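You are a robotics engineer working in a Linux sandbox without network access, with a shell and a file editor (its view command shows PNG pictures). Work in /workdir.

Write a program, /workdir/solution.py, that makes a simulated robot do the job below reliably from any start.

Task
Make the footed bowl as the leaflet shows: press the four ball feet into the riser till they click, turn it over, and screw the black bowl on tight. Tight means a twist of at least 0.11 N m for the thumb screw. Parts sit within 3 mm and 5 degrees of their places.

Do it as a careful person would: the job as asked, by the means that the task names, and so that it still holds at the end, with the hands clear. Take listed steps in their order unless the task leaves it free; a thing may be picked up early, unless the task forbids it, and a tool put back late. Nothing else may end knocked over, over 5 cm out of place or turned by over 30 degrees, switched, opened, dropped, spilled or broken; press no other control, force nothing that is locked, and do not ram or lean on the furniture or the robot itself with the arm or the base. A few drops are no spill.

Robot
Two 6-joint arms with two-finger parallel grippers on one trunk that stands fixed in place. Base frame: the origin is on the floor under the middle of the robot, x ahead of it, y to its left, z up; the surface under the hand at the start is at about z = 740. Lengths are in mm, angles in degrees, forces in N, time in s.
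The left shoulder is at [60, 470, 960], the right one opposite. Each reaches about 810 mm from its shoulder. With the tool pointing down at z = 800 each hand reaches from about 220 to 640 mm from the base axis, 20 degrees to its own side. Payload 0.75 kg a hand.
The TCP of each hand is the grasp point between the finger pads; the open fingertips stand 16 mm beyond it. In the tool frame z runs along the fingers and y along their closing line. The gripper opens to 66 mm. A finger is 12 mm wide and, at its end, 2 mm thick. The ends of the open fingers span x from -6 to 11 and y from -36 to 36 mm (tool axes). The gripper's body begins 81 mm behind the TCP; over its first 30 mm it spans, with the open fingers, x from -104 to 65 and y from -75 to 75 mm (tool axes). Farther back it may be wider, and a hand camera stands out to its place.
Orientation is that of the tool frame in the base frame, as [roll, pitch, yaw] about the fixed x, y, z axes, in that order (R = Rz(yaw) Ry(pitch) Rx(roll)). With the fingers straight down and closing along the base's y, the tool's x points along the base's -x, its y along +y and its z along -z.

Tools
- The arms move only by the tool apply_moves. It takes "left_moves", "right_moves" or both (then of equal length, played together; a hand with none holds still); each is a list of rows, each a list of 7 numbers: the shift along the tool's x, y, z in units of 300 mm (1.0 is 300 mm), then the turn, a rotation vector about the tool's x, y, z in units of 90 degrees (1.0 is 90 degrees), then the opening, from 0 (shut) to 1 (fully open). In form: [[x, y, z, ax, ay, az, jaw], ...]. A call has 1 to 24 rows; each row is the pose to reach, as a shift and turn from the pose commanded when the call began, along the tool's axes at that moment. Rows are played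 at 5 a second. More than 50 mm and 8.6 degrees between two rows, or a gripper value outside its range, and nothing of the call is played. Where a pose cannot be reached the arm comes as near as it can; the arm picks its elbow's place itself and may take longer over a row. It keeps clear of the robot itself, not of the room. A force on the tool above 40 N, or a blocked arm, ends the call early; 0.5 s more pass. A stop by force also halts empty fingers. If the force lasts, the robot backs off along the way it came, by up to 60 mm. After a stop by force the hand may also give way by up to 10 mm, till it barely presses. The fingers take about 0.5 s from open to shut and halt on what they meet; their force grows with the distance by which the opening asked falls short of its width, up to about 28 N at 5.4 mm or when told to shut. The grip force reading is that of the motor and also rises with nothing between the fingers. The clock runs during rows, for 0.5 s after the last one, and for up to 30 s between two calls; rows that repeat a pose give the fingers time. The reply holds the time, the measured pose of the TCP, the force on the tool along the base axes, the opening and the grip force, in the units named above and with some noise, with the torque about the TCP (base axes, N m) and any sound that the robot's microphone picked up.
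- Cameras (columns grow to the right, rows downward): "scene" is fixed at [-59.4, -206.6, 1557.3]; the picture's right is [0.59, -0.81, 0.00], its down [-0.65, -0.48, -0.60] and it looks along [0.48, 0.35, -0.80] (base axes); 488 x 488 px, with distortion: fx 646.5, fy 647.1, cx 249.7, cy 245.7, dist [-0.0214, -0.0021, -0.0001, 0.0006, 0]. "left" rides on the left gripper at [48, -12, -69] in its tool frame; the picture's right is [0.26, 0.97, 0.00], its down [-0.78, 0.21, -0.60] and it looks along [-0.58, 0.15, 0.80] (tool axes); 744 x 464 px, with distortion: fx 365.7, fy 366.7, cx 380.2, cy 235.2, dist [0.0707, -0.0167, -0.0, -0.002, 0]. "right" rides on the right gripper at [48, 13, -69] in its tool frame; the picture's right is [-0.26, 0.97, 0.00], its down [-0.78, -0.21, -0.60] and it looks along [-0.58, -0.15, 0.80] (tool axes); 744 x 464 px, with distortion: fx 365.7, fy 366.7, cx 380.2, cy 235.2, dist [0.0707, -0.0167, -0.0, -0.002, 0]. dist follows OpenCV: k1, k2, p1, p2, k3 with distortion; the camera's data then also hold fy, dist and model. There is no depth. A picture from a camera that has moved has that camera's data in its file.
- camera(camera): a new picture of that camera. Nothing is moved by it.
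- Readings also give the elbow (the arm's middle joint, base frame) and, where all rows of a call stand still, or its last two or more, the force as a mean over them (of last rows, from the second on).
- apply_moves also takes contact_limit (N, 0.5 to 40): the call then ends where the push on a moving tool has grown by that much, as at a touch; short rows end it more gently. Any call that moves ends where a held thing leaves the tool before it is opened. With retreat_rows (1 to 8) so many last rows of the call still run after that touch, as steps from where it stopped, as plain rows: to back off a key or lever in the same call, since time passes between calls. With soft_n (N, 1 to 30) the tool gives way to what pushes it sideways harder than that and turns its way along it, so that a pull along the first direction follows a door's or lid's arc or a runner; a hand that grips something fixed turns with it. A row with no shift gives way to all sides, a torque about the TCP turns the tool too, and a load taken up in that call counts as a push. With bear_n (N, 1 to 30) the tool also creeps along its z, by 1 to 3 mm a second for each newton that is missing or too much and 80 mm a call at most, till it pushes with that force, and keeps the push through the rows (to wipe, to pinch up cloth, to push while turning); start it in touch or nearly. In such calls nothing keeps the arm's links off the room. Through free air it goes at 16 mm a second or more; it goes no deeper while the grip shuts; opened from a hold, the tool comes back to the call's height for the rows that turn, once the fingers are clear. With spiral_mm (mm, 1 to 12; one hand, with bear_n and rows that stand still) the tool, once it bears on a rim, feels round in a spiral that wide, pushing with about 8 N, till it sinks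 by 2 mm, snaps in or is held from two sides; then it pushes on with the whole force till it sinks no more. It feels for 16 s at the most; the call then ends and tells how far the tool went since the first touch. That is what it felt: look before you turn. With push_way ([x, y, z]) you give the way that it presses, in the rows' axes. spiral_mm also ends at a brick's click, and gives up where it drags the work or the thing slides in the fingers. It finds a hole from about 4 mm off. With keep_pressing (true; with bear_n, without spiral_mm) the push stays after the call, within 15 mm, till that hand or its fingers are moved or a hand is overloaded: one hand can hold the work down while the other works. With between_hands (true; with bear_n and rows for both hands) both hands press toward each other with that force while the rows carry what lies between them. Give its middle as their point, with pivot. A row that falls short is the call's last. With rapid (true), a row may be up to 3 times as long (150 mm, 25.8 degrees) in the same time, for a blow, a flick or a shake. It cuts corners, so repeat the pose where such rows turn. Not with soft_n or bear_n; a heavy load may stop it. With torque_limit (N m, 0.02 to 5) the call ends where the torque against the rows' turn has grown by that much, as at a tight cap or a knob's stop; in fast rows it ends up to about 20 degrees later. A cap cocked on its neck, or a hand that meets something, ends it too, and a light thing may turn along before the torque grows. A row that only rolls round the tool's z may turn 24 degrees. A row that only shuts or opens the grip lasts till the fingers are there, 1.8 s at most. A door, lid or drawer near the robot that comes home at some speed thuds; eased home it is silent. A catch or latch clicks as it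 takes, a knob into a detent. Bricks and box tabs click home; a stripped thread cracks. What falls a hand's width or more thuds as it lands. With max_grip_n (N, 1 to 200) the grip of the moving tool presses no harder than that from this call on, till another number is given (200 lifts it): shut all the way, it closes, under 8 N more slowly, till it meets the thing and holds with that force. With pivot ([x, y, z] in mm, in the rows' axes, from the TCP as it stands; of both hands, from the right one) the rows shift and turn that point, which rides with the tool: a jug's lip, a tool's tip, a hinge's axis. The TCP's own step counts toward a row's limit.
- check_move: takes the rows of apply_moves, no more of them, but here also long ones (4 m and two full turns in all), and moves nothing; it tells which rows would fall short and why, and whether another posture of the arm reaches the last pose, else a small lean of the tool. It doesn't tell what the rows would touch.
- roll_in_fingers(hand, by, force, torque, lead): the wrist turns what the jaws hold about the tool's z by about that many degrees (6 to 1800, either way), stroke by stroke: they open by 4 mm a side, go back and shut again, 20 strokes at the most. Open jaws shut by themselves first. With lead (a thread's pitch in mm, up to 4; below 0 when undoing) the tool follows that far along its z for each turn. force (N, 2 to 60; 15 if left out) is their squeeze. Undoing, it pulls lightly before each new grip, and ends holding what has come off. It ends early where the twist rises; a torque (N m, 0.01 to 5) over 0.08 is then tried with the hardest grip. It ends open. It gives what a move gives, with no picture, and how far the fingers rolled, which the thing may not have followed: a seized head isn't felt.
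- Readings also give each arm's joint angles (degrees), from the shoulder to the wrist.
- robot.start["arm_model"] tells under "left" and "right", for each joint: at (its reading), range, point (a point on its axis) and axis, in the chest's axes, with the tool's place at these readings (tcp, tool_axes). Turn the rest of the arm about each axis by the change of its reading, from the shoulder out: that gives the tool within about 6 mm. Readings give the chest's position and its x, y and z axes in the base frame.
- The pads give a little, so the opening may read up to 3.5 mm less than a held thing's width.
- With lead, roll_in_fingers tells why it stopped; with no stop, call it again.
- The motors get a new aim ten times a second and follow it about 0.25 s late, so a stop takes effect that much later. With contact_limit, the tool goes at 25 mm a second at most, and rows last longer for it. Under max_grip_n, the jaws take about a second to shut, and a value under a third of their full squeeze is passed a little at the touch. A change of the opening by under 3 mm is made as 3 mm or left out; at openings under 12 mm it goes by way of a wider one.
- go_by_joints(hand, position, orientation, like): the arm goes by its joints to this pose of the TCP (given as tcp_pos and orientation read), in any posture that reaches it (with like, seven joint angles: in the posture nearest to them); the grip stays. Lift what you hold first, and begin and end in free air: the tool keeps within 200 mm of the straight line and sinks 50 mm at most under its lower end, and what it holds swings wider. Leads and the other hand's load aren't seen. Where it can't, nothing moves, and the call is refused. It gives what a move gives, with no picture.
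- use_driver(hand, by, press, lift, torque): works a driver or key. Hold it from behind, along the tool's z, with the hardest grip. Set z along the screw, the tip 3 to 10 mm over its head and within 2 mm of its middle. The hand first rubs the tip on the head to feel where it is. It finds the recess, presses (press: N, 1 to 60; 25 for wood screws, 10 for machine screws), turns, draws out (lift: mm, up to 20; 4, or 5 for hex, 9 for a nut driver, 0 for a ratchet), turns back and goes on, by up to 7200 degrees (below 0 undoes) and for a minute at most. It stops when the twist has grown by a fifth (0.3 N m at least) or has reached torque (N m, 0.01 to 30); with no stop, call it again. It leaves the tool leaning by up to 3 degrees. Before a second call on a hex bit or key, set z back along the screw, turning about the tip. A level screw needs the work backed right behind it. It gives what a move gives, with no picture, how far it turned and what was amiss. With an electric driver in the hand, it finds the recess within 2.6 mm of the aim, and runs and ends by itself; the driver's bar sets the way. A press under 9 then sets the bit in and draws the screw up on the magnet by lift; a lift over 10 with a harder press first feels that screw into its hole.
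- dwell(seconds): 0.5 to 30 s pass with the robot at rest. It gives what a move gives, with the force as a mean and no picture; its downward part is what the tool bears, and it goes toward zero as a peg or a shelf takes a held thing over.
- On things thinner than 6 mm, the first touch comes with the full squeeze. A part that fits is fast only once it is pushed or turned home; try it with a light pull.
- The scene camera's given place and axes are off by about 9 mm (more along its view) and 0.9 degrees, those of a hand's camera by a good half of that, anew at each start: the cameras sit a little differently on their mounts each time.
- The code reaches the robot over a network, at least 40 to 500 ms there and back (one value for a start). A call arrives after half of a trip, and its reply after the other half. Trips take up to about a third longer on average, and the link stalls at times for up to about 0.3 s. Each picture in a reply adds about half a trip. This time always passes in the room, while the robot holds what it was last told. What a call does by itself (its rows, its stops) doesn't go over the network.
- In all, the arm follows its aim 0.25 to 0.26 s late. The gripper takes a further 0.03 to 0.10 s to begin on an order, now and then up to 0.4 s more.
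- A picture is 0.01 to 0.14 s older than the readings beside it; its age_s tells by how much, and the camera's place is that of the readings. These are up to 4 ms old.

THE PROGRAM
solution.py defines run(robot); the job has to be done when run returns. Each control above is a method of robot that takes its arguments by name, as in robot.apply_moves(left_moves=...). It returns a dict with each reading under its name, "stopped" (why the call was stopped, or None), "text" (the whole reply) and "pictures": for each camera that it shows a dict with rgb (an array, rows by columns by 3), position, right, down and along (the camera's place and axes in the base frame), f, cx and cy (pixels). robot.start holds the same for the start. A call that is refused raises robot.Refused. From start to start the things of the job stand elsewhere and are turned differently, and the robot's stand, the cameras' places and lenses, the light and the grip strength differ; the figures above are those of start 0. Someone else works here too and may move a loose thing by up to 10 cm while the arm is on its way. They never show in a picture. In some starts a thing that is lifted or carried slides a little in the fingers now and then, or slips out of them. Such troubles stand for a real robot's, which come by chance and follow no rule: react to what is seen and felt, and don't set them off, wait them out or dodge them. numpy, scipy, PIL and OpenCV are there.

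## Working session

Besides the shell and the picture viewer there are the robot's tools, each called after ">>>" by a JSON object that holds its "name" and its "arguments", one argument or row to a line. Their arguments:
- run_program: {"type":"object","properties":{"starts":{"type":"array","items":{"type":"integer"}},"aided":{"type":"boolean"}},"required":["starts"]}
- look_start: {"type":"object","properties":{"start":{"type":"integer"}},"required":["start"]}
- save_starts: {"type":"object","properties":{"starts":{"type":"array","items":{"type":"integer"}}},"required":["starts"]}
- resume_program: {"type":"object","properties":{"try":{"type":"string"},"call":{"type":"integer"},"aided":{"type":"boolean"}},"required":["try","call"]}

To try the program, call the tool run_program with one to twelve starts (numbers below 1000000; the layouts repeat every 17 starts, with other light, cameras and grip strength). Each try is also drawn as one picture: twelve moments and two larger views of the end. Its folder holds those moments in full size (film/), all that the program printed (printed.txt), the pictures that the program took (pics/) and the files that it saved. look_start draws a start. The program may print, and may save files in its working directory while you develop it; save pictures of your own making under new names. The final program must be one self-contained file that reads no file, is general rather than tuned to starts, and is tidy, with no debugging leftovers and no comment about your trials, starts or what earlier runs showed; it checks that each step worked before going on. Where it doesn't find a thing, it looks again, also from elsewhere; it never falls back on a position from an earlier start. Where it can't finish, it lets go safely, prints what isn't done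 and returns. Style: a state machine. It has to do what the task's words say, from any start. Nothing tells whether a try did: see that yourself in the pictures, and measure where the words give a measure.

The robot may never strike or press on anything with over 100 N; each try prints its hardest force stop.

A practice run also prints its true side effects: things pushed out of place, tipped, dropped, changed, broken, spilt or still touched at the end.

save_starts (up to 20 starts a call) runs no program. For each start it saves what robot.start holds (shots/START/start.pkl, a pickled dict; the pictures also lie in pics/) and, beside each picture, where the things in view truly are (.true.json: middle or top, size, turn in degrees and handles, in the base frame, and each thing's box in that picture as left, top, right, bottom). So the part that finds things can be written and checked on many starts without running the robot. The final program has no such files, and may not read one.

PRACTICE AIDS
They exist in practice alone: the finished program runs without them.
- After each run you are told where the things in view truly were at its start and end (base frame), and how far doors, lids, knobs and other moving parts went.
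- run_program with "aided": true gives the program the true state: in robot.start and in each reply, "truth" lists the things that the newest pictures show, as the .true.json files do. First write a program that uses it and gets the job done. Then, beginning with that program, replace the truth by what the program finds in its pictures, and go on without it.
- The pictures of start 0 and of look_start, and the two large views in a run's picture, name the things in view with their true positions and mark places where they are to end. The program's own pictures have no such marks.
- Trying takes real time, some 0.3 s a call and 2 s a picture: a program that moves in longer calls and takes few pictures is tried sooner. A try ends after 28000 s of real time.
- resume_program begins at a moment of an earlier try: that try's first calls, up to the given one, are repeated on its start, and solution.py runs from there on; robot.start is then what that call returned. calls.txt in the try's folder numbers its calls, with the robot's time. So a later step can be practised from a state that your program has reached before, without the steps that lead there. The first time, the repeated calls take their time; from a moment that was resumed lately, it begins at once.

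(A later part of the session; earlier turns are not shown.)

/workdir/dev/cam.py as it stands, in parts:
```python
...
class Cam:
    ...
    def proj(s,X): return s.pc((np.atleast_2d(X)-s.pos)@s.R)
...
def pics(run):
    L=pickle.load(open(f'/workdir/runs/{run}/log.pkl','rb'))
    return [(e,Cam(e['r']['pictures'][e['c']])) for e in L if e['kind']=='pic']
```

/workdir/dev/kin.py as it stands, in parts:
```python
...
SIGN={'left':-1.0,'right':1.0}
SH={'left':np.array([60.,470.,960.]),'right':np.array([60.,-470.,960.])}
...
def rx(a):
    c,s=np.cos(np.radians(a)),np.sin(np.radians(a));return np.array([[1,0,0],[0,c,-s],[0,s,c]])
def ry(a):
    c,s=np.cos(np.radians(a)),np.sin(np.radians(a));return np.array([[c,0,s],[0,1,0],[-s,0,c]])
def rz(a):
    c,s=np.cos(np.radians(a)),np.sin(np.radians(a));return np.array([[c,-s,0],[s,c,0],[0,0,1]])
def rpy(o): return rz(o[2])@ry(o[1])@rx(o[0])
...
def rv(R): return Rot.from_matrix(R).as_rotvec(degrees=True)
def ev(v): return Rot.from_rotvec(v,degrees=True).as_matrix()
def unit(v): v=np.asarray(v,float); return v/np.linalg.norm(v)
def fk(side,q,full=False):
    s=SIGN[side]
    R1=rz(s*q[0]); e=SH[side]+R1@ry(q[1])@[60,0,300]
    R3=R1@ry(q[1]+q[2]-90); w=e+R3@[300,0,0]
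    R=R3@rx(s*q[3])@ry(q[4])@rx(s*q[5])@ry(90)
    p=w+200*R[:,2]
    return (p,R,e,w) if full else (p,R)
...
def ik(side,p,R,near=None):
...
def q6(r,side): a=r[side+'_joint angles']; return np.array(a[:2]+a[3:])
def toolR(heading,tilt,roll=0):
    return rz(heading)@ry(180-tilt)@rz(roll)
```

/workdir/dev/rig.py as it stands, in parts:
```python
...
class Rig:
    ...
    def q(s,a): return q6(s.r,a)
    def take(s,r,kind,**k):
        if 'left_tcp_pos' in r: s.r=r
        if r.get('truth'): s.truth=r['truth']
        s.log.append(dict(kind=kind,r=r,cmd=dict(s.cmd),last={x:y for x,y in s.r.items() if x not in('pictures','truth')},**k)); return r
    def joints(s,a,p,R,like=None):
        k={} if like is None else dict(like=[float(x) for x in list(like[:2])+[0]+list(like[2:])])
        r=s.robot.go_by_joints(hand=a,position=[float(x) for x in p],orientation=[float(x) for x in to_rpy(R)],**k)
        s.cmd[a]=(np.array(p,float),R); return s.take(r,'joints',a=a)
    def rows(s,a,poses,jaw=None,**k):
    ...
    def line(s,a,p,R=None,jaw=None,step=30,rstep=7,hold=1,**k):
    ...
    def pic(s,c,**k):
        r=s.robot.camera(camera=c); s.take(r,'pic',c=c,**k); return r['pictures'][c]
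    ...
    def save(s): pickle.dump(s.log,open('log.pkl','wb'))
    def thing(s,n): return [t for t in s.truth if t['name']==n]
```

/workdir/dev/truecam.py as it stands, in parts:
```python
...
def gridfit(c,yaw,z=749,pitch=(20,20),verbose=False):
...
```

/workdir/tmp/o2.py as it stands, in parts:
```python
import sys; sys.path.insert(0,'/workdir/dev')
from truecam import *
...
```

>>> {"name": "run_program", "arguments": {
  "starts": [1],
  "aided": true
}}

```text
start 1: the program ran to its end; ended at 23 s after 24 calls; force stops 0; side effects: none; picture: runs/005_start1/film.png
truly, at the start (base frame, mm): round riser middle [457.0, 190.0, 758.0], turned -90.0 degrees; black bowl middle [479.0, 467.0, 772.0], turned -17.0 degrees; ball foot middle [539.0, 182.0, 760.0], turned -164.0 degrees; ball foot middle [431.0, 43.0, 760.0], turned -115.0 degrees; ball foot middle [456.0, 286.0, 760.0], turned 149.0 degrees; ball foot middle [349.0, -51.0, 760.0], turned -139.0 degrees; thumb screw middle [505.0, 0.0, 770.0], turned -90.0 degrees; teal t-shirt middle [478.0, -339.0, 772.0], its own corners (two of the hem, then the upper outer ends) [[453.0, -366.0, 741.0], [463.0, -307.0, 741.0], [448.0, -248.0, 741.0], [522.0, -383.0, 741.0]], the middle of its top edge [493.0, -315.0, 801.0], 19% lying open; bowl project board middle [547.0, 189.0, 752.0], turned -90.0 degrees; bowl leaflet middle [720.0, 188.0, 882.0], turned -90.0 degrees
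truly, at the end (base frame, mm): round riser middle [457.0, 190.0, 758.0], turned -90.0 degrees; black bowl middle [479.0, 467.0, 772.0], turned -17.0 degrees; ball foot middle [539.0, 182.0, 760.0], turned -164.0 degrees; ball foot middle [431.0, 43.0, 760.0], turned -115.0 degrees; ball foot middle [456.0, 286.0, 760.0], turned 149.0 degrees; ball foot middle [349.0, -51.0, 760.0], turned -139.0 degrees; thumb screw middle [505.0, 0.0, 770.0], turned -90.0 degrees; teal t-shirt middle [478.0, -339.0, 772.0], its own corners (two of the hem, then the upper outer ends) [[453.0, -366.0, 741.0], [463.0, -307.0, 741.0], [448.0, -248.0, 741.0], [522.0, -383.0, 741.0]], the middle of its top edge [493.0, -315.0, 801.0], 19% lying open; bowl project board middle [547.0, 189.0, 752.0], turned -90.0 degrees
[ 260.95  364.07 1089.13]
[  34.36  -15.72  116.65  -11.69   99.72 -119.68] [ 248.69  389.39 1025.03]
[  34.36  -15.72  116.65  -11.69   99.72 -119.68] [ 248.69  389.39 1025.03]
[ 34.36 -15.72 116.65 -11.69  99.72 150.32] [ 248.69  389.39 1025.03]
[ 34.36 -15.72 116.65 -11.69  99.72 150.32] [ 248.69  389.39 1025.03]
[ 34.36 -15.72 116.65 -11.69  99.72  60.32] [ 248.69  389.39 1025.03]
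[ 34.36 -15.72 116.65 -11.69  99.72 -29.68] [ 248.69  389.39 1025.03]
```

```bash
cd /workdir; cat > tmp/o.py <<'E'
import sys; sys.path.insert(0,'/workdir/dev')
from cam import *
ims=[]
for e,c in pics('005_start1'):
    if e['c']!='scene': continue
    r=e['last']; p=np.array(r['left_tcp_pos']); R=rpy(r['left_orientation'])
    v=R.T@unit(p-c.pos); ax=0 if abs(v[1])>abs(v[0]) else 1
    u=np.arange(-130,130,.5); w=np.arange(-230,50,.5)
    X=np.zeros((len(w),len(u),3)); X[...,ax]=u[None]; X[...,2]=w[:,None]
    uv=c.proj(X.reshape(-1,3)@R.T+p).astype(np.float32).reshape(len(w),len(u),2)
    im=cv2.remap(c.rgb,uv[...,0],uv[...,1],cv2.INTER_CUBIC)[:,:,::-1]; im=(255*(im/255.)**.6).astype(np.uint8).copy()
    for k in range(-120,121,20): im[::4,int((k+130)*2)]=(0,0,255) if k==0 else (255,0,0)
    for k in range(-220,41,20): im[int((k+230)*2),::4]=(0,0,255) if k==0 else (255,0,0)
    cv2.putText(im,'xy'[ax],(5,20),0,.8,(0,0,255),2); ims.append(im)
print(len(ims))
ims=ims[:1]+ims[2:3]+ims[4:5]
cv2.imwrite('tmp/a.png',np.hstack(ims))
E
python3 tmp/o.py
```

```text
6
```

View /workdir/tmp/a.png

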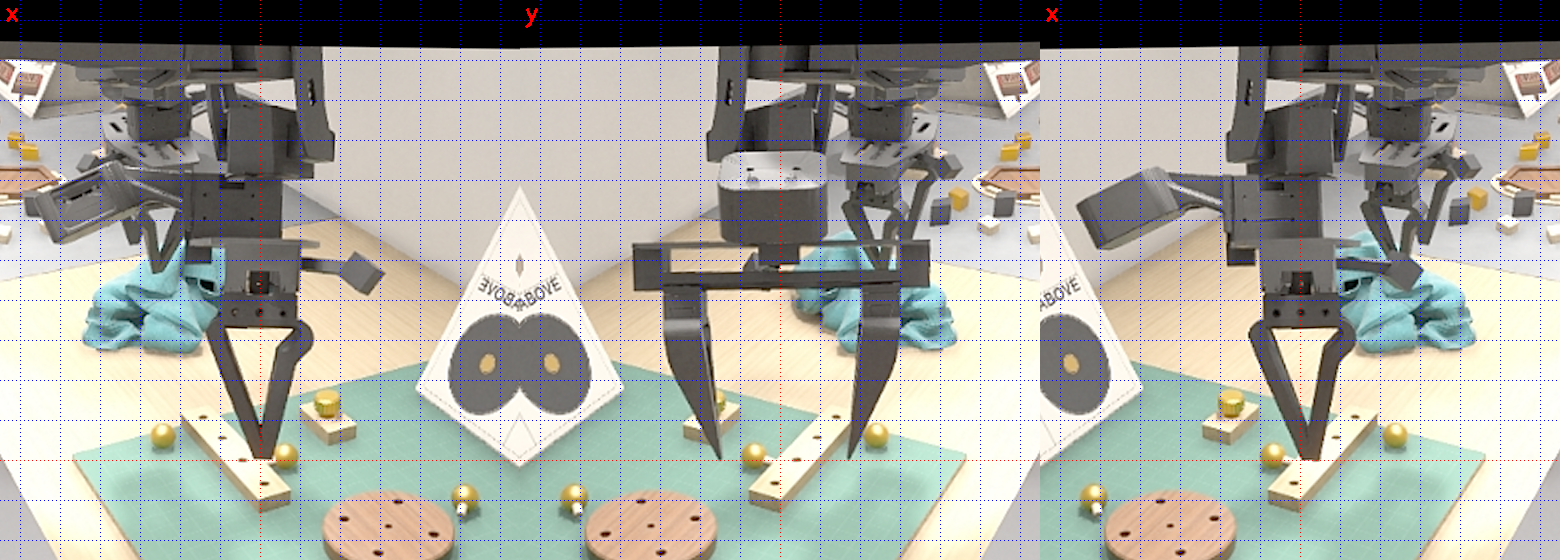

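```bash
cd /workdir; cat >> dev/kin.py <<'E'
def jac(side,q,pt=None):
    s=SIGN[side]; p,R,e,w=fk(side,q,True)
    if pt is None: pt=p
    R1=rz(s*q[0]); R3=R1@ry(q[1]+q[2]-90); R4=R3@rx(s*q[3])
    ax=np.array([[0,0,s],R1[:,1],R1[:,1],s*R3[:,0],R4[:,1],s*R[:,2]]); o=np.array([SH[side],SH[side],e,w,w,w])
    return np.vstack([np.cross(ax,pt-o).T,ax.T])   # mm/rad ; rad/rad
E
cat > solution.py <<'E'
import sys; sys.path.insert(0,'/workdir/dev')
from rig import *
from cam import Cam
def run(robot):
    g=Rig(robot); np.set_printoptions(precision=2,suppress=True)
    rng=np.random.default_rng(0)
    for a in ('left','right'):
        b='right' if a=='left' else 'left'; s=SIGN[a]
        g.joints(b,SH[b]+[250,0,60],toolR(0,0))
        for r,z,t,ro in [(300,930,0,0),(420,900,0,0),(560,880,0,0),(520,880,30,0),(660,880,35,0)]:
            hd=s*55; R=toolR(hd,t,ro); p=SH[a]+rz(hd)@[r,0,z-960]; q=ik(a,p,R)
            if t==30: q[3]=60; q[4]=40; q[5]=-60
            g.joints(a,*fk(a,q),q)
            for i in range(8):
                d=rng.choice([-1,1],6) if i%2==0 else -d
                qq=q+d*2.0
                g.line(a,*fk(a,qq),hold=2,step=15); g.log[-1]['d']=d; g.log[-1]['qc']=qq
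    g.save()
E
cat > tmp/o.py <<'E'
import sys,glob; sys.path.insert(0,'/workdir/dev')
from cam import *
np.set_printoptions(precision=2,suppress=True,linewidth=170)
for run in sorted(glob.glob('runs/006_*'))+sorted(glob.glob('runs/007_*'))+sorted(glob.glob('runs/008_*')):
  L=[e for e in pickle.load(open(run+'/log.pkl','rb')) if 'qc' in e]; print(run)
  for a in SH:
    E=[];T=[]
    M=[e for e in L if e['a']==a]
    for k in range(0,len(M),8):
        es=[];ds=[];pv=None
        for e in M[k:k+8]:
            r=e['r']; q=ik(a,np.array(r[a+'_tcp_pos']),rpy(r[a+'_orientation']),q6(r,a)); q=q6(r,a)
            J=jac(a,q); tau=J[:3].T@r[a+'_mean force']/1000+J[3:].T@r[a+'_moment']
            tau2=J[:3].T@r[a+'_wrist_force']/1000+J[3:].T@r[a+'_moment']
            E.append(q-e['qc']);T.append(tau); es.append(q-e['qc']); ds.append(e['d'] if pv is None else (e['d']-pv)/2); pv=e['d']
        es=np.array(es);ds=np.array(ds)
        up=np.array([es[ds[:,j]>0,j].mean() for j in range(6)]);dn=np.array([es[ds[:,j]<0,j].mean() for j in range(6)])
        sd=np.array([np.r_[es[ds[:,j]>0,j]-up[j],es[ds[:,j]<0,j]-dn[j]].std() for j in range(6)])
        E1=np.array(E[-8:]);T1=np.array(T[-8:])
        print(a[0],q.round(0),'mid',(up+dn)/2,'half',(dn-up)/2,'sd',sd.max().round(2),'K',np.array([np.polyfit(E1[:,j],T1[:,j],1)[0] for j in range(6)]))
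E
```

```text
(no output)
```

>>> {"name": "run_program", "arguments": {
  "starts": [0,11],
  "aided": false
}}

```text
start 0: the program ran to its end; ended at 162 s after 92 calls; force stops 0; side effects: none; picture: runs/006_start0/film.png
truly, at the start (base frame, mm): round riser middle [387.0, 65.0, 758.0], turned -89.0 degrees; black bowl middle [400.0, 348.0, 771.0], turned -84.0 degrees; ball foot middle [506.0, 110.0, 760.0], turned -142.0 degrees; ball foot middle [493.0, 44.0, 759.0], turned 54.0 degrees; ball foot middle [304.0, 17.0, 760.0], turned 138.0 degrees; ball foot middle [277.0, 77.0, 760.0], turned 179.0 degrees; thumb screw middle [439.0, -125.0, 770.0], turned -89.0 degrees; bowl project board middle [477.0, 66.0, 752.0], turned -89.0 degrees; bowl leaflet middle [651.0, 68.0, 882.0], turned -89.0 degrees; teal t-shirt middle [428.0, -489.0, 772.0], its own corners (two of the hem, then the upper outer ends) [[403.0, -516.0, 741.0], [413.0, -457.0, 741.0], [398.0, -398.0, 741.0], [472.0, -533.0, 741.0]], the middle of its top edge [443.0, -465.0, 801.0], 19% lying open
truly, at the end (base frame, mm): round riser middle [387.0, 65.0, 758.0], turned -89.0 degrees; black bowl middle [400.0, 348.0, 771.0], turned -84.0 degrees; ball foot middle [506.0, 110.0, 760.0], turned -142.0 degrees; ball foot middle [493.0, 44.0, 759.0], turned 54.0 degrees; ball foot middle [304.0, 17.0, 760.0], turned 138.0 degrees; ball foot middle [277.0, 77.0, 760.0], turned 179.0 degrees; thumb screw middle [439.0, -125.0, 770.0], turned -89.0 degrees; bowl project board middle [477.0, 66.0, 752.0], turned -89.0 degrees; bowl leaflet middle [651.0, 68.0, 882.0], turned -89.0 degrees

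start 11: the program ran to its end; ended at 183 s after 92 calls; force stops 0; side effects: none; picture: runs/006_start11/film.png
truly, at the start (base frame, mm): round riser middle [430.0, 78.0, 758.0], turned -90.0 degrees; black bowl middle [447.0, 355.0, 772.0], turned 73.0 degrees; ball foot middle [314.0, -226.0, 751.0], turned -47.0 degrees; ball foot middle [324.0, -72.0, 760.0], turned -91.0 degrees; ball foot middle [553.0, -169.0, 760.0], turned -98.0 degrees; ball foot middle [486.0, -163.0, 760.0], turned -179.0 degrees; thumb screw middle [478.0, -112.0, 770.0], turned -90.0 degrees; bowl project board middle [520.0, 78.0, 752.0], turned -90.0 degrees; teal t-shirt middle [478.0, -438.0, 772.0], its own corners (two of the hem, then the upper outer ends) [[453.0, -466.0, 741.0], [464.0, -407.0, 741.0], [448.0, -348.0, 741.0], [523.0, -483.0, 741.0]], the middle of its top edge [493.0, -415.0, 801.0], 19% lying open
truly, at the end (base frame, mm): round riser middle [430.0, 78.0, 758.0], turned -90.0 degrees; black bowl middle [447.0, 355.0, 772.0], turned 73.0 degrees; ball foot middle [324.0, -72.0, 760.0], turned -91.0 degrees; bowl project board middle [520.0, 78.0, 752.0], turned -90.0 degrees; bowl leaflet middle [693.0, 77.0, 882.0], turned -90.0 degrees
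```

```bash
cd /workdir; python3 tmp/o.py
```

```text
runs/006_start0
l [ 53.  -6. 124.  -2.  61.   2.] mid [ 0.02  0.61  0.44 -0.08  0.03 -0.13] half [0.28 0.45 0.36 0.05 0.04 0.4 ] sd 0.31 K [ 0.13  0.28  0.88  0.14 -0.17  0.11]
l [ 57.  20. 100.  -2.  63.  -2.] mid [ 0.03  1.18  0.16 -0.05  0.17 -0.13] half [0.3  0.7  0.27 0.25 0.15 0.27] sd 0.2 K [0.2  0.76 1.   0.31 0.03 0.09]
l [53. 48. 48. -2. 85.  2.] mid [-0.07  1.42  0.61  0.01  0.06 -0.09] half [ 0.3   0.8   0.35  0.06 -0.07  0.36] sd 0.5 K [ 0.46  0.26  0.34  0.21 -0.02  0.12]
l [ 57.  22. 103.  62.  38. -62.] mid [ 0.02  1.1   0.4  -0.33  0.1   0.22] half [0.32 0.7  0.49 0.07 0.2  0.12] sd 0.25 K [ 0.52  0.44  0.98 -0.03 -1.33  0.  ]
l [53. 46. 59.  2. 37.  1.] mid [-0.    1.47  0.71 -0.02  0.08 -0.  ] half [0.3  0.88 0.25 0.02 0.24 0.47] sd 0.31 K [-0.03  0.6   1.45 -0.04  0.42  0.07]
r [ 53.  -3. 121.  -2.  61.  -2.] mid [-0.04  0.74  0.4   0.03  0.08  0.03] half [0.31 0.42 0.33 0.07 0.25 0.17] sd 0.22 K [ 0.14 -0.02  2.02  0.29  0.36  0.16]
r [ 56.  20. 100.  -2.  66.  -2.] mid [ 0.    1.05  0.3  -0.07  0.07  0.02] half [0.27 0.63 0.27 0.13 0.15 0.25] sd 0.24 K [0.1  0.37 1.78 0.09 0.02 0.11]
r [57. 48. 52. -2. 81. -2.] mid [-0.03  1.27  0.73 -0.07 -0.2  -0.12] half [0.27 0.83 0.5  0.1  0.07 0.32] sd 0.51 K [0.01 0.06 0.71 0.31 1.13 0.06]
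r [ 57.  22. 100.  61.  42. -61.] mid [ 0.05  1.27  0.32 -0.05 -0.07 -0.05] half [0.32 0.64 0.53 0.25 0.1  0.42] sd 0.23 K [-0.24  0.55  1.23  0.27  0.07  0.04]
r [57. 48. 63. -2. 37.  2.] mid [ 0.01  1.46  0.35  0.03  0.39 -0.18] half [0.26 0.93 0.37 0.17 0.08 0.18] sd 0.62 K [ 0.4   0.28  0.81  0.04 -0.73  0.  ]
runs/006_start11
l [ 53.  -6. 124.  -2.  62.   2.] mid [ 0.02  0.66  0.32  0.03  0.22 -0.07] half [0.28 0.37 0.43 0.23 0.13 0.2 ] sd 0.18 K [ 0.26  0.84  0.86  0.12 -0.36  0.06]
l [57. 20. 99. -2. 63. -2.] mid [ 0.02  1.18  0.35  0.12  0.07 -0.12] half [0.32 0.7  0.41 0.12 0.15 0.22] sd 0.24 K [ 0.21  0.83  0.78  0.24 -0.03  0.16]
l [53. 48. 48. -2. 85.  2.] mid [ 0.02  1.36  0.78  0.05 -0.15 -0.03] half [0.23 0.81 0.52 0.25 0.12 0.37] sd 0.43 K [ 0.31  0.35  0.79  0.24 -1.08  0.07]
l [ 57.  22. 103.  62.  38. -62.] mid [ 0.03  1.21  0.37 -0.38  0.03  0.37] half [0.3  0.67 0.42 0.12 0.2  0.13] sd 0.16 K [ 0.47  0.43  1.87 -0.26 -1.33  0.09]
l [53. 46. 59.  2. 38.  1.] mid [-0.02  1.6   0.4  -0.07  0.11 -0.07] half [0.25 0.98 0.48 0.   0.13 0.33] sd 0.26 K [ 0.16  0.45  1.3  -0.04 -0.03  0.05]
r [ 53.  -3. 121.  -2.  62.  -2.] mid [-0.01  0.76  0.46 -0.11  0.04 -0.04] half [0.34 0.53 0.44 0.16 0.18 0.21] sd 0.22 K [0.16 0.04 1.83 0.38 0.4  0.06]
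r [57. 20. 99. -2. 67. -2.] mid [ 0.02  1.1   0.46 -0.1  -0.01 -0.06] half [0.25 0.58 0.5  0.17 0.03 0.41] sd 0.14 K [ 0.27  0.39  1.49 -0.22 -0.15  0.08]
r [57. 48. 52. -2. 80. -2.] mid [ 0.07  1.53  0.56 -0.1   0.01 -0.07] half [ 0.23  0.69  0.27  0.17 -0.05  0.27] sd 0.23 K [0.01 0.21 1.77 0.2  3.93 0.08]
r [ 57.  22. 100.  62.  42. -62.] mid [-0.02  1.17  0.5  -0.13  0.02  0.02] half [0.18 0.67 0.55 0.43 0.22 0.15] sd 0.47 K [-0.26  0.52  1.34 -0.   -0.49  0.03]
r [57. 48. 62. -2. 37.  2.] mid [ 0.03  1.69  0.31 -0.02  0.3   0.06] half [0.2  0.87 0.48 0.15 0.15 0.39] sd 0.24 K [ 0.15  0.25  1.92  0.07 -2.64  0.14]
```

```bash
cd /workdir; cat >> dev/rig.py <<'E'
    def jmove(s,a,q,jaw=None,hold=2,step=35):
        q0=ik(a,*s.cmd[a],s.q(a)); 
        n=1
        while True:
            P=[fk(a,q0+(q-q0)*i/n) for i in range(n+1)]
            if max(np.linalg.norm(P[i+1][0]-P[i][0]) for i in range(n))<step and max(np.linalg.norm(rv(P[i][1].T@P[i+1][1])) for i in range(n))<8: break
            n+=1
        P=P[1:]+[P[-1]]*hold
        for i in range(0,len(P),20):
            r=s.rows(a,P[i:i+20],jaw)
            if r['stopped']: print('STOP',r['stopped']); break
        return r
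E
cat > solution.py <<'E'
import sys; sys.path.insert(0,'/workdir/dev')
from rig import *
from cam import Cam
def run(robot):
    g=Rig(robot); np.set_printoptions(precision=2,suppress=True)
    rng=np.random.default_rng(0)
    ris=np.array(g.thing('round riser')[0]['centre'])
    for a in ('left','right'):
        b='right' if a=='left' else 'left'; s=SIGN[a]
        g.joints(b,SH[b]+[250,0,60],toolR(0,0))
        n=0
        while n<30:
            p=ris+[rng.uniform(-110,40),rng.uniform(-200,200),rng.uniform(130,200)]
            hd=np.degrees(np.arctan2(*(p-SH[a])[1::-1]))
            R=rz(hd)@ev([rng.uniform(-25,25),rng.uniform(-30,20),0])@toolR(0,0,rng.uniform(-120,120)); q=ik(a,p,R)
            if q is None or q[4]<20 or q[4]>115 or q[2]<35 or q[1]>65: continue
            n+=1
            g.jmove(a,q); g.pic(a)
            if n%10==0:
                for d in (1,-1):
                    g.jmove(a,q+3*d); g.jmove(a,q); g.pic(a)
    g.save()
E
cat > tmp/o.py <<'E'
import sys,glob; sys.path.insert(0,'/workdir/dev')
from truecam import *
np.set_printoptions(precision=2,suppress=True,linewidth=170)
D={}
for run in sorted(glob.glob('runs/007_*')):
  for e,c in pics(run[5:]):
    a=e['c']; t=[t for t in e['r']['truth'] if t['name']=='bowl project board'] or t
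    yaw=t[0]['yaw']+90
    f=gridfit(c,yaw)
    if not f or f['inl']<.9: print('bad',f and f['inl']); continue
    r=e['last']; p=np.array(r[a+'_tcp_pos']); R=rpy(r[a+'_orientation']); q=ik(a,p,R,q6(r,a))
    D.setdefault((run,a),[]).append(dict(q=q,R=rz(-yaw)@f['R'],o=f['o'],h=f['h'],X=R.T@(c.pos-p),RX=R.T@c.R,yaw=yaw,ctr=t[0]['centre'],n=f['n']))
pickle.dump(D,open('tmp/D.pkl','wb'))
print({k:len(v) for k,v in D.items()})
E
```

```text
(no output)
```

>>> {"name": "run_program", "arguments": {
  "starts": [0,11,26],
  "aided": true
}}

```text
start 0: the program ran to its end; ended at 270 s after 171 calls; force stops 0; side effects: none; picture: runs/007_start0/film.png
truly, at the start (base frame, mm): round riser middle [387.0, 65.0, 758.0], turned -89.0 degrees; black bowl middle [400.0, 348.0, 771.0], turned -84.0 degrees; ball foot middle [506.0, 110.0, 760.0], turned -142.0 degrees; ball foot middle [493.0, 44.0, 759.0], turned 54.0 degrees; ball foot middle [304.0, 17.0, 760.0], turned 138.0 degrees; ball foot middle [277.0, 77.0, 760.0], turned 179.0 degrees; thumb screw middle [439.0, -125.0, 770.0], turned -89.0 degrees; bowl project board middle [477.0, 66.0, 752.0], turned -89.0 degrees; bowl leaflet middle [651.0, 68.0, 882.0], turned -89.0 degrees; teal t-shirt middle [428.0, -489.0, 772.0], its own corners (two of the hem, then the upper outer ends) [[403.0, -516.0, 741.0], [413.0, -457.0, 741.0], [398.0, -398.0, 741.0], [472.0, -533.0, 741.0]], the middle of its top edge [443.0, -465.0, 801.0], 19% lying open
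truly, at the end (base frame, mm): round riser middle [387.0, 65.0, 758.0], turned -89.0 degrees; black bowl middle [400.0, 348.0, 771.0], turned -84.0 degrees; ball foot middle [506.0, 110.0, 760.0], turned -142.0 degrees; ball foot middle [493.0, 44.0, 759.0], turned 54.0 degrees; ball foot middle [304.0, 17.0, 760.0], turned 138.0 degrees; ball foot middle [277.0, 77.0, 760.0], turned 179.0 degrees; thumb screw middle [439.0, -125.0, 770.0], turned -89.0 degrees; bowl project board middle [477.0, 66.0, 752.0], turned -89.0 degrees; bowl leaflet middle [651.0, 68.0, 882.0], turned -89.0 degrees; teal t-shirt middle [428.0, -489.0, 772.0], its own corners (two of the hem, then the upper outer ends) [[403.0, -516.0, 741.0], [413.0, -457.0, 741.0], [398.0, -398.0, 741.0], [472.0, -533.0, 741.0]], the middle of its top edge [443.0, -465.0, 801.0], 19% lying open

start 11: the program ran to its end; ended at 312 s after 171 calls; force stops 0; side effects: none; picture: runs/007_start11/film.png
truly, at the start (base frame, mm): round riser middle [430.0, 78.0, 758.0], turned -90.0 degrees; black bowl middle [447.0, 355.0, 772.0], turned 73.0 degrees; ball foot middle [314.0, -226.0, 751.0], turned -47.0 degrees; ball foot middle [324.0, -72.0, 760.0], turned -91.0 degrees; ball foot middle [553.0, -169.0, 760.0], turned -98.0 degrees; ball foot middle [486.0, -163.0, 760.0], turned -179.0 degrees; thumb screw middle [478.0, -112.0, 770.0], turned -90.0 degrees; bowl project board middle [520.0, 78.0, 752.0], turned -90.0 degrees; teal t-shirt middle [478.0, -438.0, 772.0], its own corners (two of the hem, then the upper outer ends) [[453.0, -466.0, 741.0], [464.0, -407.0, 741.0], [448.0, -348.0, 741.0], [523.0, -483.0, 741.0]], the middle of its top edge [493.0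, -415.0, 801.0], 19% lying open
truly, at the end (base frame, mm): round riser middle [430.0, 78.0, 758.0], turned -90.0 degrees; black bowl middle [447.0, 355.0, 772.0], turned 73.0 degrees; ball foot middle [324.0, -72.0, 760.0], turned -91.0 degrees; ball foot middle [553.0, -169.0, 760.0], turned -98.0 degrees; ball foot middle [486.0, -163.0, 760.0], turned -179.0 degrees; thumb screw middle [478.0, -112.0, 770.0], turned -90.0 degrees; bowl project board middle [520.0, 78.0, 752.0], turned -90.0 degrees; bowl leaflet middle [693.0, 77.0, 882.0], turned -90.0 degrees; teal t-shirt middle [478.0, -438.0, 772.0], its own corners (two of the hem, then the upper outer ends) [[453.0, -466.0, 741.0], [464.0, -407.0, 741.0], [448.0, -348.0, 741.0], [523.0, -483.0, 741.0]], the middle of its top edge [493.0, -415.0, 801.0], 19% lying open

start 26: the program ran to its end; ended at 349 s after 171 calls; force stops 0; side effects: none; picture: runs/007_start26/film.png
truly, at the start (base frame, mm): round riser middle [380.0, 90.0, 758.0], turned -91.0 degrees; black bowl middle [444.0, 308.0, 774.0], turned 75.0 degrees; ball foot middle [285.0, 52.0, 760.0], turned -68.0 degrees; ball foot middle [503.0, -29.0, 759.0], turned 128.0 degrees; ball foot middle [474.0, -128.0, 760.0], turned -47.0 degrees; ball foot middle [295.0, -235.0, 751.0], turned -95.0 degrees; thumb screw middle [428.0, -100.0, 770.0], turned -91.0 degrees; bowl project board middle [470.0, 89.0, 752.0], turned -91.0 degrees; bowl leaflet middle [644.0, 87.0, 882.0], turned -91.0 degrees; teal t-shirt middle [428.0, -489.0, 772.0], its own corners (two of the hem, then the upper outer ends) [[403.0, -516.0, 741.0], [413.0, -457.0, 741.0], [398.0, -398.0, 741.0], [472.0, -533.0, 741.0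]], the middle of its top edge [443.0, -465.0, 801.0], 19% lying open
truly, at the end (base frame, mm): round riser middle [380.0, 90.0, 758.0], turned -91.0 degrees; black bowl middle [444.0, 308.0, 774.0], turned 75.0 degrees; ball foot middle [285.0, 52.0, 760.0], turned -68.0 degrees; ball foot middle [503.0, -29.0, 759.0], turned 128.0 degrees; ball foot middle [474.0, -128.0, 760.0], turned -47.0 degrees; ball foot middle [295.0, -235.0, 751.0], turned -95.0 degrees; thumb screw middle [428.0, -100.0, 770.0], turned -91.0 degrees; bowl project board middle [470.0, 89.0, 752.0], turned -91.0 degrees; bowl leaflet middle [644.0, 87.0, 882.0], turned -91.0 degrees; teal t-shirt middle [428.0, -489.0, 772.0], its own corners (two of the hem, then the upper outer ends) [[403.0, -516.0, 741.0], [413.0, -457.0, 741.0], [398.0, -398.0, 741.0], [472.0, -533.0, 741.0]], the middle of its top edge [443.0, -465.0, 801.0], 19% lying open
```

```bash
cd /workdir; python3 tmp/o.py; cat > tmp/o2.py <<'E'
import sys; sys.path.insert(0,'/workdir/dev')
from truecam import *
np.set_printoptions(precision=2,suppress=True,linewidth=170)
DD=pickle.load(open('tmp/D.pkl','rb'))
for (run,a),D in DD.items():
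    def model(x,d):
        p,R=fk(a,d['q']+x[:6]); B=rz(-d['yaw']-x[12])
        return B@(p+R@(d['X']+x[6:9])-[*d['ctr'][:2],749]),B@R@ev(x[9:12])@d['RX']
    def res(x,wxy):
        o=[]
        for d in D:
            p,R=model(x,d); e=np.r_[d['o']-x[13:15],d['h']]-p; e[:2]=((e[:2]+10)%20-10)*wxy
            o.append(np.r_[e,rv(d['R']@R.T)*4])
        return np.r_[np.ravel(o),x[:6]*.1,x[6:9]*.1,x[9:12]*1,x[12]*2,x[13:]*.01]
    x=least_squares(res,np.zeros(15),loss='soft_l1',args=(0,)).x
    r=res(x,1)[:-15].reshape(-1,6); x[13:]=np.angle(np.exp(2j*np.pi*r[:,:2]/20).sum(0))*20/2/np.pi
    print(run,a,x,res(x,1)[:-15].reshape(-1,6).std(0)/[1,1,1,4,4,4])
    x=least_squares(res,x,loss='soft_l1',args=(1,)).x
    r=res(x,1)[:-15].reshape(-1,6)/[1,1,1,4,4,4]
    print('   ',x,r.std(0))
    if '_start0' in run and a=='left':
        for d,e in zip(D,r): print(d['q'].round(0),model(x,d)[0].round(0),e)
E
python3 tmp/o2.py
```

```text
bad 0.8808868501529052
bad 0.8014936159961455
bad 0.8557814485387548
bad 0.741901776384535
bad 0.8074656188605108
bad 0.8720136518771331
bad 0.8808162003400835
bad 0.8205436612942025
bad 0.8485441644237828
bad 0.844066423653301
bad 0.8395926161680458
bad 0.8436822393061305
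bad 0.8255282695602513
bad 0.8671458998935038
bad 0.8446736453201971
bad 0.8743523316062176
bad 0.8579817311874728
bad 0.8546698310763646
bad 0.8314819832023842
bad 0.8563806136060471
bad 0.8473843493298746
bad 0.799181725196045
bad 0.7999385371850031
bad 0.7817745803357314
bad 0.8409592061742006
bad 0.8348477602423083
bad 0.8728813559322034
bad 0.8753738783649053
bad 0.8022666988184229
bad 0.8471018678990949
bad 0.8801002963300661
bad 0.8113168724279836
bad 0.8451834862385321
bad 0.8334146341463414
bad 0.827944833823197
bad 0.8472615068140911
bad 0.8649567367119901
bad 0.8692767086927671
bad 0.8280108536839909
bad 0.83295483219783
bad 0.8280254777070064
bad 0.8369867242976228
bad 0.811541774332472
bad 0.8260649087221096
bad 0.8694214876033057
bad 0.8677771993753254
bad 0.869323281278047
bad 0.8730338900599968
bad 0.8337625848747366
bad 0.8134969325153374
bad 0.8424887075622906
bad 0.8444533762057878
bad 0.8519411316924639
bad 0.8607931860527016
bad 0.8471496706790824
bad 0.8473403488539715
bad 0.8488764699033647
bad 0.8595626072041166
bad 0.8508255836022015
bad 0.8481155495373505
bad 0.8830327438277009
bad 0.7965116279069767
bad 0.8493769683691633
bad 0.8180292495804363
bad 0.8599852616064849
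bad 0.8499199573105657
bad 0.8958438925494171
bad 0.8193636674649333
bad 0.8229915088177662
bad 0.8912340163303035
bad 0.8744123572867697
bad 0.8918070697059796
bad 0.8872508872508873
bad 0.7508090614886731
bad 0.7592855117663737
bad 0.6909361069836553
bad 0.7102693104468778
bad 0.7535893155258765
bad 0.6732217573221757
bad 0.7523876901308808
bad 0.7013096746937051
bad 0.7180205415499533
bad 0.7576609502389654
bad 0.7361838278068644
bad 0.7227367792052585
bad 0.7851485148514852
bad 0.7303734195824757
bad 0.6758786422349053
bad 0.7146045127696504
bad 0.7328094302554028
bad 0.7284825440718977
bad 0.7496565934065934
bad 0.7718006795016987
bad 0.7488457987072945
bad 0.7267348036578806
bad 0.7156013001083423
bad 0.7329204204204204
bad 0.7518902760682258
bad 0.7382941027587953
bad 0.7644936252104884
bad 0.6921545201115094
bad 0.7321652065081352
bad 0.7283003633427533
bad 0.7240238252812706
bad 0.7383082897180483
bad 0.7681959296309072
bad 0.7087933003425961
bad 0.7381768334475668
bad 0.7275822928490352
bad 0.848909993524714
bad 0.8822177975187624
bad 0.8554435483870968
bad 0.8802816901408451
bad 0.7823230815168707
bad 0.8670907264814195
bad 0.859954233409611
bad 0.8645928636779506
bad 0.8254652746255107
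bad 0.8399138549892319
bad 0.842456380431064
bad 0.8684327693677649
bad 0.8819148936170212
bad 0.8544407894736842
bad 0.877481350360349
bad 0.8382476832350463
bad 0.8821894376737225
bad 0.8786752281176073
bad 0.8906299968020467
bad 0.8588788710309683
bad 0.8320610687022901
bad 0.8750184447395603
bad 0.8943089430894309
bad 0.8606425702811245
bad 0.8348401679044236
bad 0.8897715988083416
bad 0.8581044205930508
bad 0.8898947883533154
bad 0.8480252764612954
bad 0.8085571517801374
bad 0.8710779745262504
{('runs/007_start0', 'left'): 36, ('runs/007_start11', 'right'): 35, ('runs/007_start26', 'right'): 5}
runs/007_start0 left [-0.6  -0.56  0.2   1.93 -3.55 -3.05  0.23  3.25 -3.04  0.66  0.23  0.01 -0.    8.23 -7.59] [1.23 1.96 0.61 0.13 0.09 0.12]
    [-0.82 -0.26 -0.12  1.93 -3.55 -3.2   1.66  1.7  -4.13  0.68  0.22  0.06 -0.    6.59 -8.47] [0.43 0.71 0.83 0.13 0.09 0.12]
[ 54.  28.  78. -20.  88. 131.] [-115.   13.  227.] [ 0.54 -0.83 -0.17  0.01  0.19  0.06]
[ 52.  38.  66.  18.  82. -46.] [-133.   24.  207.] [ 0.09  0.04  0.04  0.01  0.01 -0.04]
[ 58.  42.  58. -12.  78.  51.] [-152.  -51.  214.] [-0.4   0.11  0.42 -0.13  0.    0.07]
[ 37.   7. 102.   8.  70.  36.] [-158.  151.  280.] [ 0.03  0.67 -0.63  0.12  0.19 -0.08]
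[ 64.  33.  73. -25.  60. -12.] [-146.  -11.  222.] [-0.34 -0.33  0.7  -0.19 -0.1   0.07]
[44. 14. 97. 11. 85. 96.] [-173.   79.  270.] [ 0.49 -0.11  0.07  0.05  0.29 -0.04]
[ 69.  44.  53. -18.  68. 117.] [-204. -172.  240.] [-0.14 -0.23  1.58 -0.22  0.05  0.04]
[ 64.  44.  57.  -5.  65. -38.] [-144.  -62.  200.] [-0.02 -0.35  1.4  -0.11 -0.06  0.08]
[  32.    6.  115.   21.   66. -123.] [-108.  223.  218.] [ 0.24 -0.28 -0.45  0.14  0.12 -0.21]
[  36.    6.  109.    4.   66. -123.] [-77. 212. 248.] [ 0.07  0.08 -1.05 -0.02  0.08 -0.12]
[  36.    7.  110.    4.   66. -123.] [-79. 210. 241.] [ 0.04  0.21 -1.04  0.    0.09 -0.15]
[  36.    5.  109.    4.   65. -123.] [-78. 211. 251.] [ 0.43 -0.01 -0.82 -0.04  0.05 -0.12]
[ 49.  40.  53.  -0.  84. -69.] [-37.  35. 263.] [ 0.07  0.53 -0.26  0.   -0.01  0.16]
[ 60.   5. 114. -37.  46. -21.] [-164.  146.  247.] [-0.08 -0.72  0.41 -0.1  -0.04 -0.08]
[ 39.  32.  81. -15.  89. -99.] [-10. 186. 217.] [-0.12  0.09 -0.93  0.09  0.1  -0.07]
[ 52.  -5. 119. -19.  64.  82.] [-228.  150.  258.] [-0.53 -0.24  0.08 -0.01  0.05 -0.1 ]
[  36.   11.  106.   -2.   55. -101.] [-49. 209. 235.] [-0.16  0.18 -0.77  0.06  0.05 -0.1 ]
[43. 15. 99. 22. 78. 98.] [-166.   57.  267.] [ 0.73  0.49 -0.14 -0.08  0.35 -0.05]
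[ 43.  49.  36.  21. 109. 101.] [-69. -39. 291.] [-0.31  1.37 -0.94  0.07  0.14  0.23]
[60. 21. 84. -5. 59. 66.] [-203.  -29.  268.] [-0.3   0.18  0.43 -0.13 -0.01 -0.05]
[ 47.  43.  54.   4.  95. -32.] [-77.  61. 238.] [ 0.02  0.51 -0.26  0.09  0.06  0.08]
[ 50.   7. 118. -23.  51. -56.] [-136.  201.  217.] [-0.3  -0.82  0.04 -0.04  0.01 -0.17]
[ 50.   7. 119. -23.  51. -56.] [-140.  202.  215.] [-0.15 -0.51 -0.26 -0.05 -0.01 -0.18]
[ 50.   6. 118. -23.  51. -56.] [-136.  200.  226.] [-0.15 -0.86 -0.19 -0.07  0.03 -0.18]
[ 68.  24.  90. -12.  50. -39.] [-198.    8.  208.] [ 0.16 -0.46  0.86 -0.34 -0.01 -0.09]
[  31.   -4.  121.   15.   49. -101.] [-104.  255.  253.] [-0.15 -0.02 -0.7   0.08  0.08 -0.12]
[ 58.  31.  78. -30.  64.  97.] [-133.  -34.  212.] [-0.15 -0.6   0.6  -0.09  0.05  0.05]
[ 48.  33.  69. -20.  97. -50.] [-63. 132. 271.] [ 0.44  0.18 -0.44  0.09  0.05  0.04]
[ 44.  -4. 124.  -7.  40.   0.] [-189.  202.  230.] [-0.51 -0.05 -0.18 -0.    0.11 -0.17]
[ 64.  42.  51.  -5.  58. -62.] [-111.  -95.  263.] [ 1.87 -2.51  3.03  0.45  0.17  0.02]
[40. 41. 59. 15. 86. 65.] [-64.  11. 242.] [-0.16  0.65 -0.73  0.09  0.17  0.03]
[ 41.  24.  81.  22.  75. -73.] [-78. 108. 253.] [-0.28  0.86 -0.38  0.05 -0.06  0.01]
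[ 66.  23.  98. -23.  38.  45.] [-235.   -9.  182.] [-0.48 -0.89  1.03 -0.23  0.08 -0.13]
[ 56.  46.  42.   2.  88. -70.] [-73. -25. 259.] [ 0.16  0.93  0.61 -0.06 -0.04  0.2 ]
[ 56.  48.  40.   2.  89. -70.] [-73. -28. 248.] [ 0.11  0.89  0.32 -0.08 -0.01  0.2 ]
[ 56.  46.  40.   2.  88. -71.] [-69. -26. 265.] [ 0.33  1.02  0.31 -0.12 -0.    0.21]
runs/007_start11 right [-0.27 -0.42 -0.18  3.58 -0.53 -1.33 -1.93  0.96  4.88  0.28  0.44 -0.02  0.    4.37  5.26] [0.78 0.6  0.48 0.06 0.05 0.1 ]
    [-0.42 -0.35 -0.14  3.58 -0.63 -1.49 -2.24  1.8   4.02  0.27  0.43 -0.01  0.    3.59  5.76] [0.38 0.27 0.5  0.07 0.06 0.1 ]
runs/007_start26 right [-0.17 -0.04 -0.51  1.38 -3.36 -3.44  2.86 -1.23 -1.02 -0.08  0.18 -0.02  0.    5.28  7.24] [0.85 0.37 0.04 0.03 0.07 0.04]
    [-0.13  0.19 -0.65  1.36 -3.48 -3.38  3.81 -0.21 -2.8  -0.11  0.18 -0.03  0.    5.51  8.12] [0.39 0.28 0.25 0.03 0.07 0.05]
```

```bash
cd /workdir; cat > tmp/o.py <<'E'
import sys,glob; sys.path.insert(0,'/workdir/dev')
from cam import *
ims=[]
for a in SH:
    P=[(e,c) for e,c in pics('007_start0') if e['c']==a]
    st=np.array([c.rgb for e,c in P]); im=np.percentile(st,75,axis=0).astype(np.uint8)[:,:,::-1]
    im=(255*(im/255.)**.7).astype(np.uint8)
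    e,c=P[0]; r=e['last']; p=np.array(r[a+'_tcp_pos']); R=rpy(r[a+'_orientation'])
    print(a,R.T@(c.pos-p),(R.T@c.R).T.round(4).tolist())
    im=cv2.resize(im[90:330,130:610],None,fx=3,fy=3,interpolation=cv2.INTER_CUBIC)
    for x in(-6,6):
        for y in(-35,-33,33,35):
            u=(c.proj(p+R@[x,y,16])[0]-[130,90]+.5)*3; cv2.circle(im,tuple(u.astype(int)),3,(0,0,255),-1)
    ims.append(im)
cv2.imwrite('tmp/a.png',np.vstack(ims))
E
python3 tmp/o.py
```

```text
left [ 47.91877918 -12.20865422 -68.85774731] [[0.2564, 0.9666, 0.0], [-0.775, 0.2056, -0.5976], [-0.5776, 0.1532, 0.8018]]
right [ 48.06110066  13.02487816 -69.28039515] [[-0.2567, 0.9665, 0.0013], [-0.7762, -0.2053, -0.5961], [-0.5758, -0.154, 0.8029]]
```

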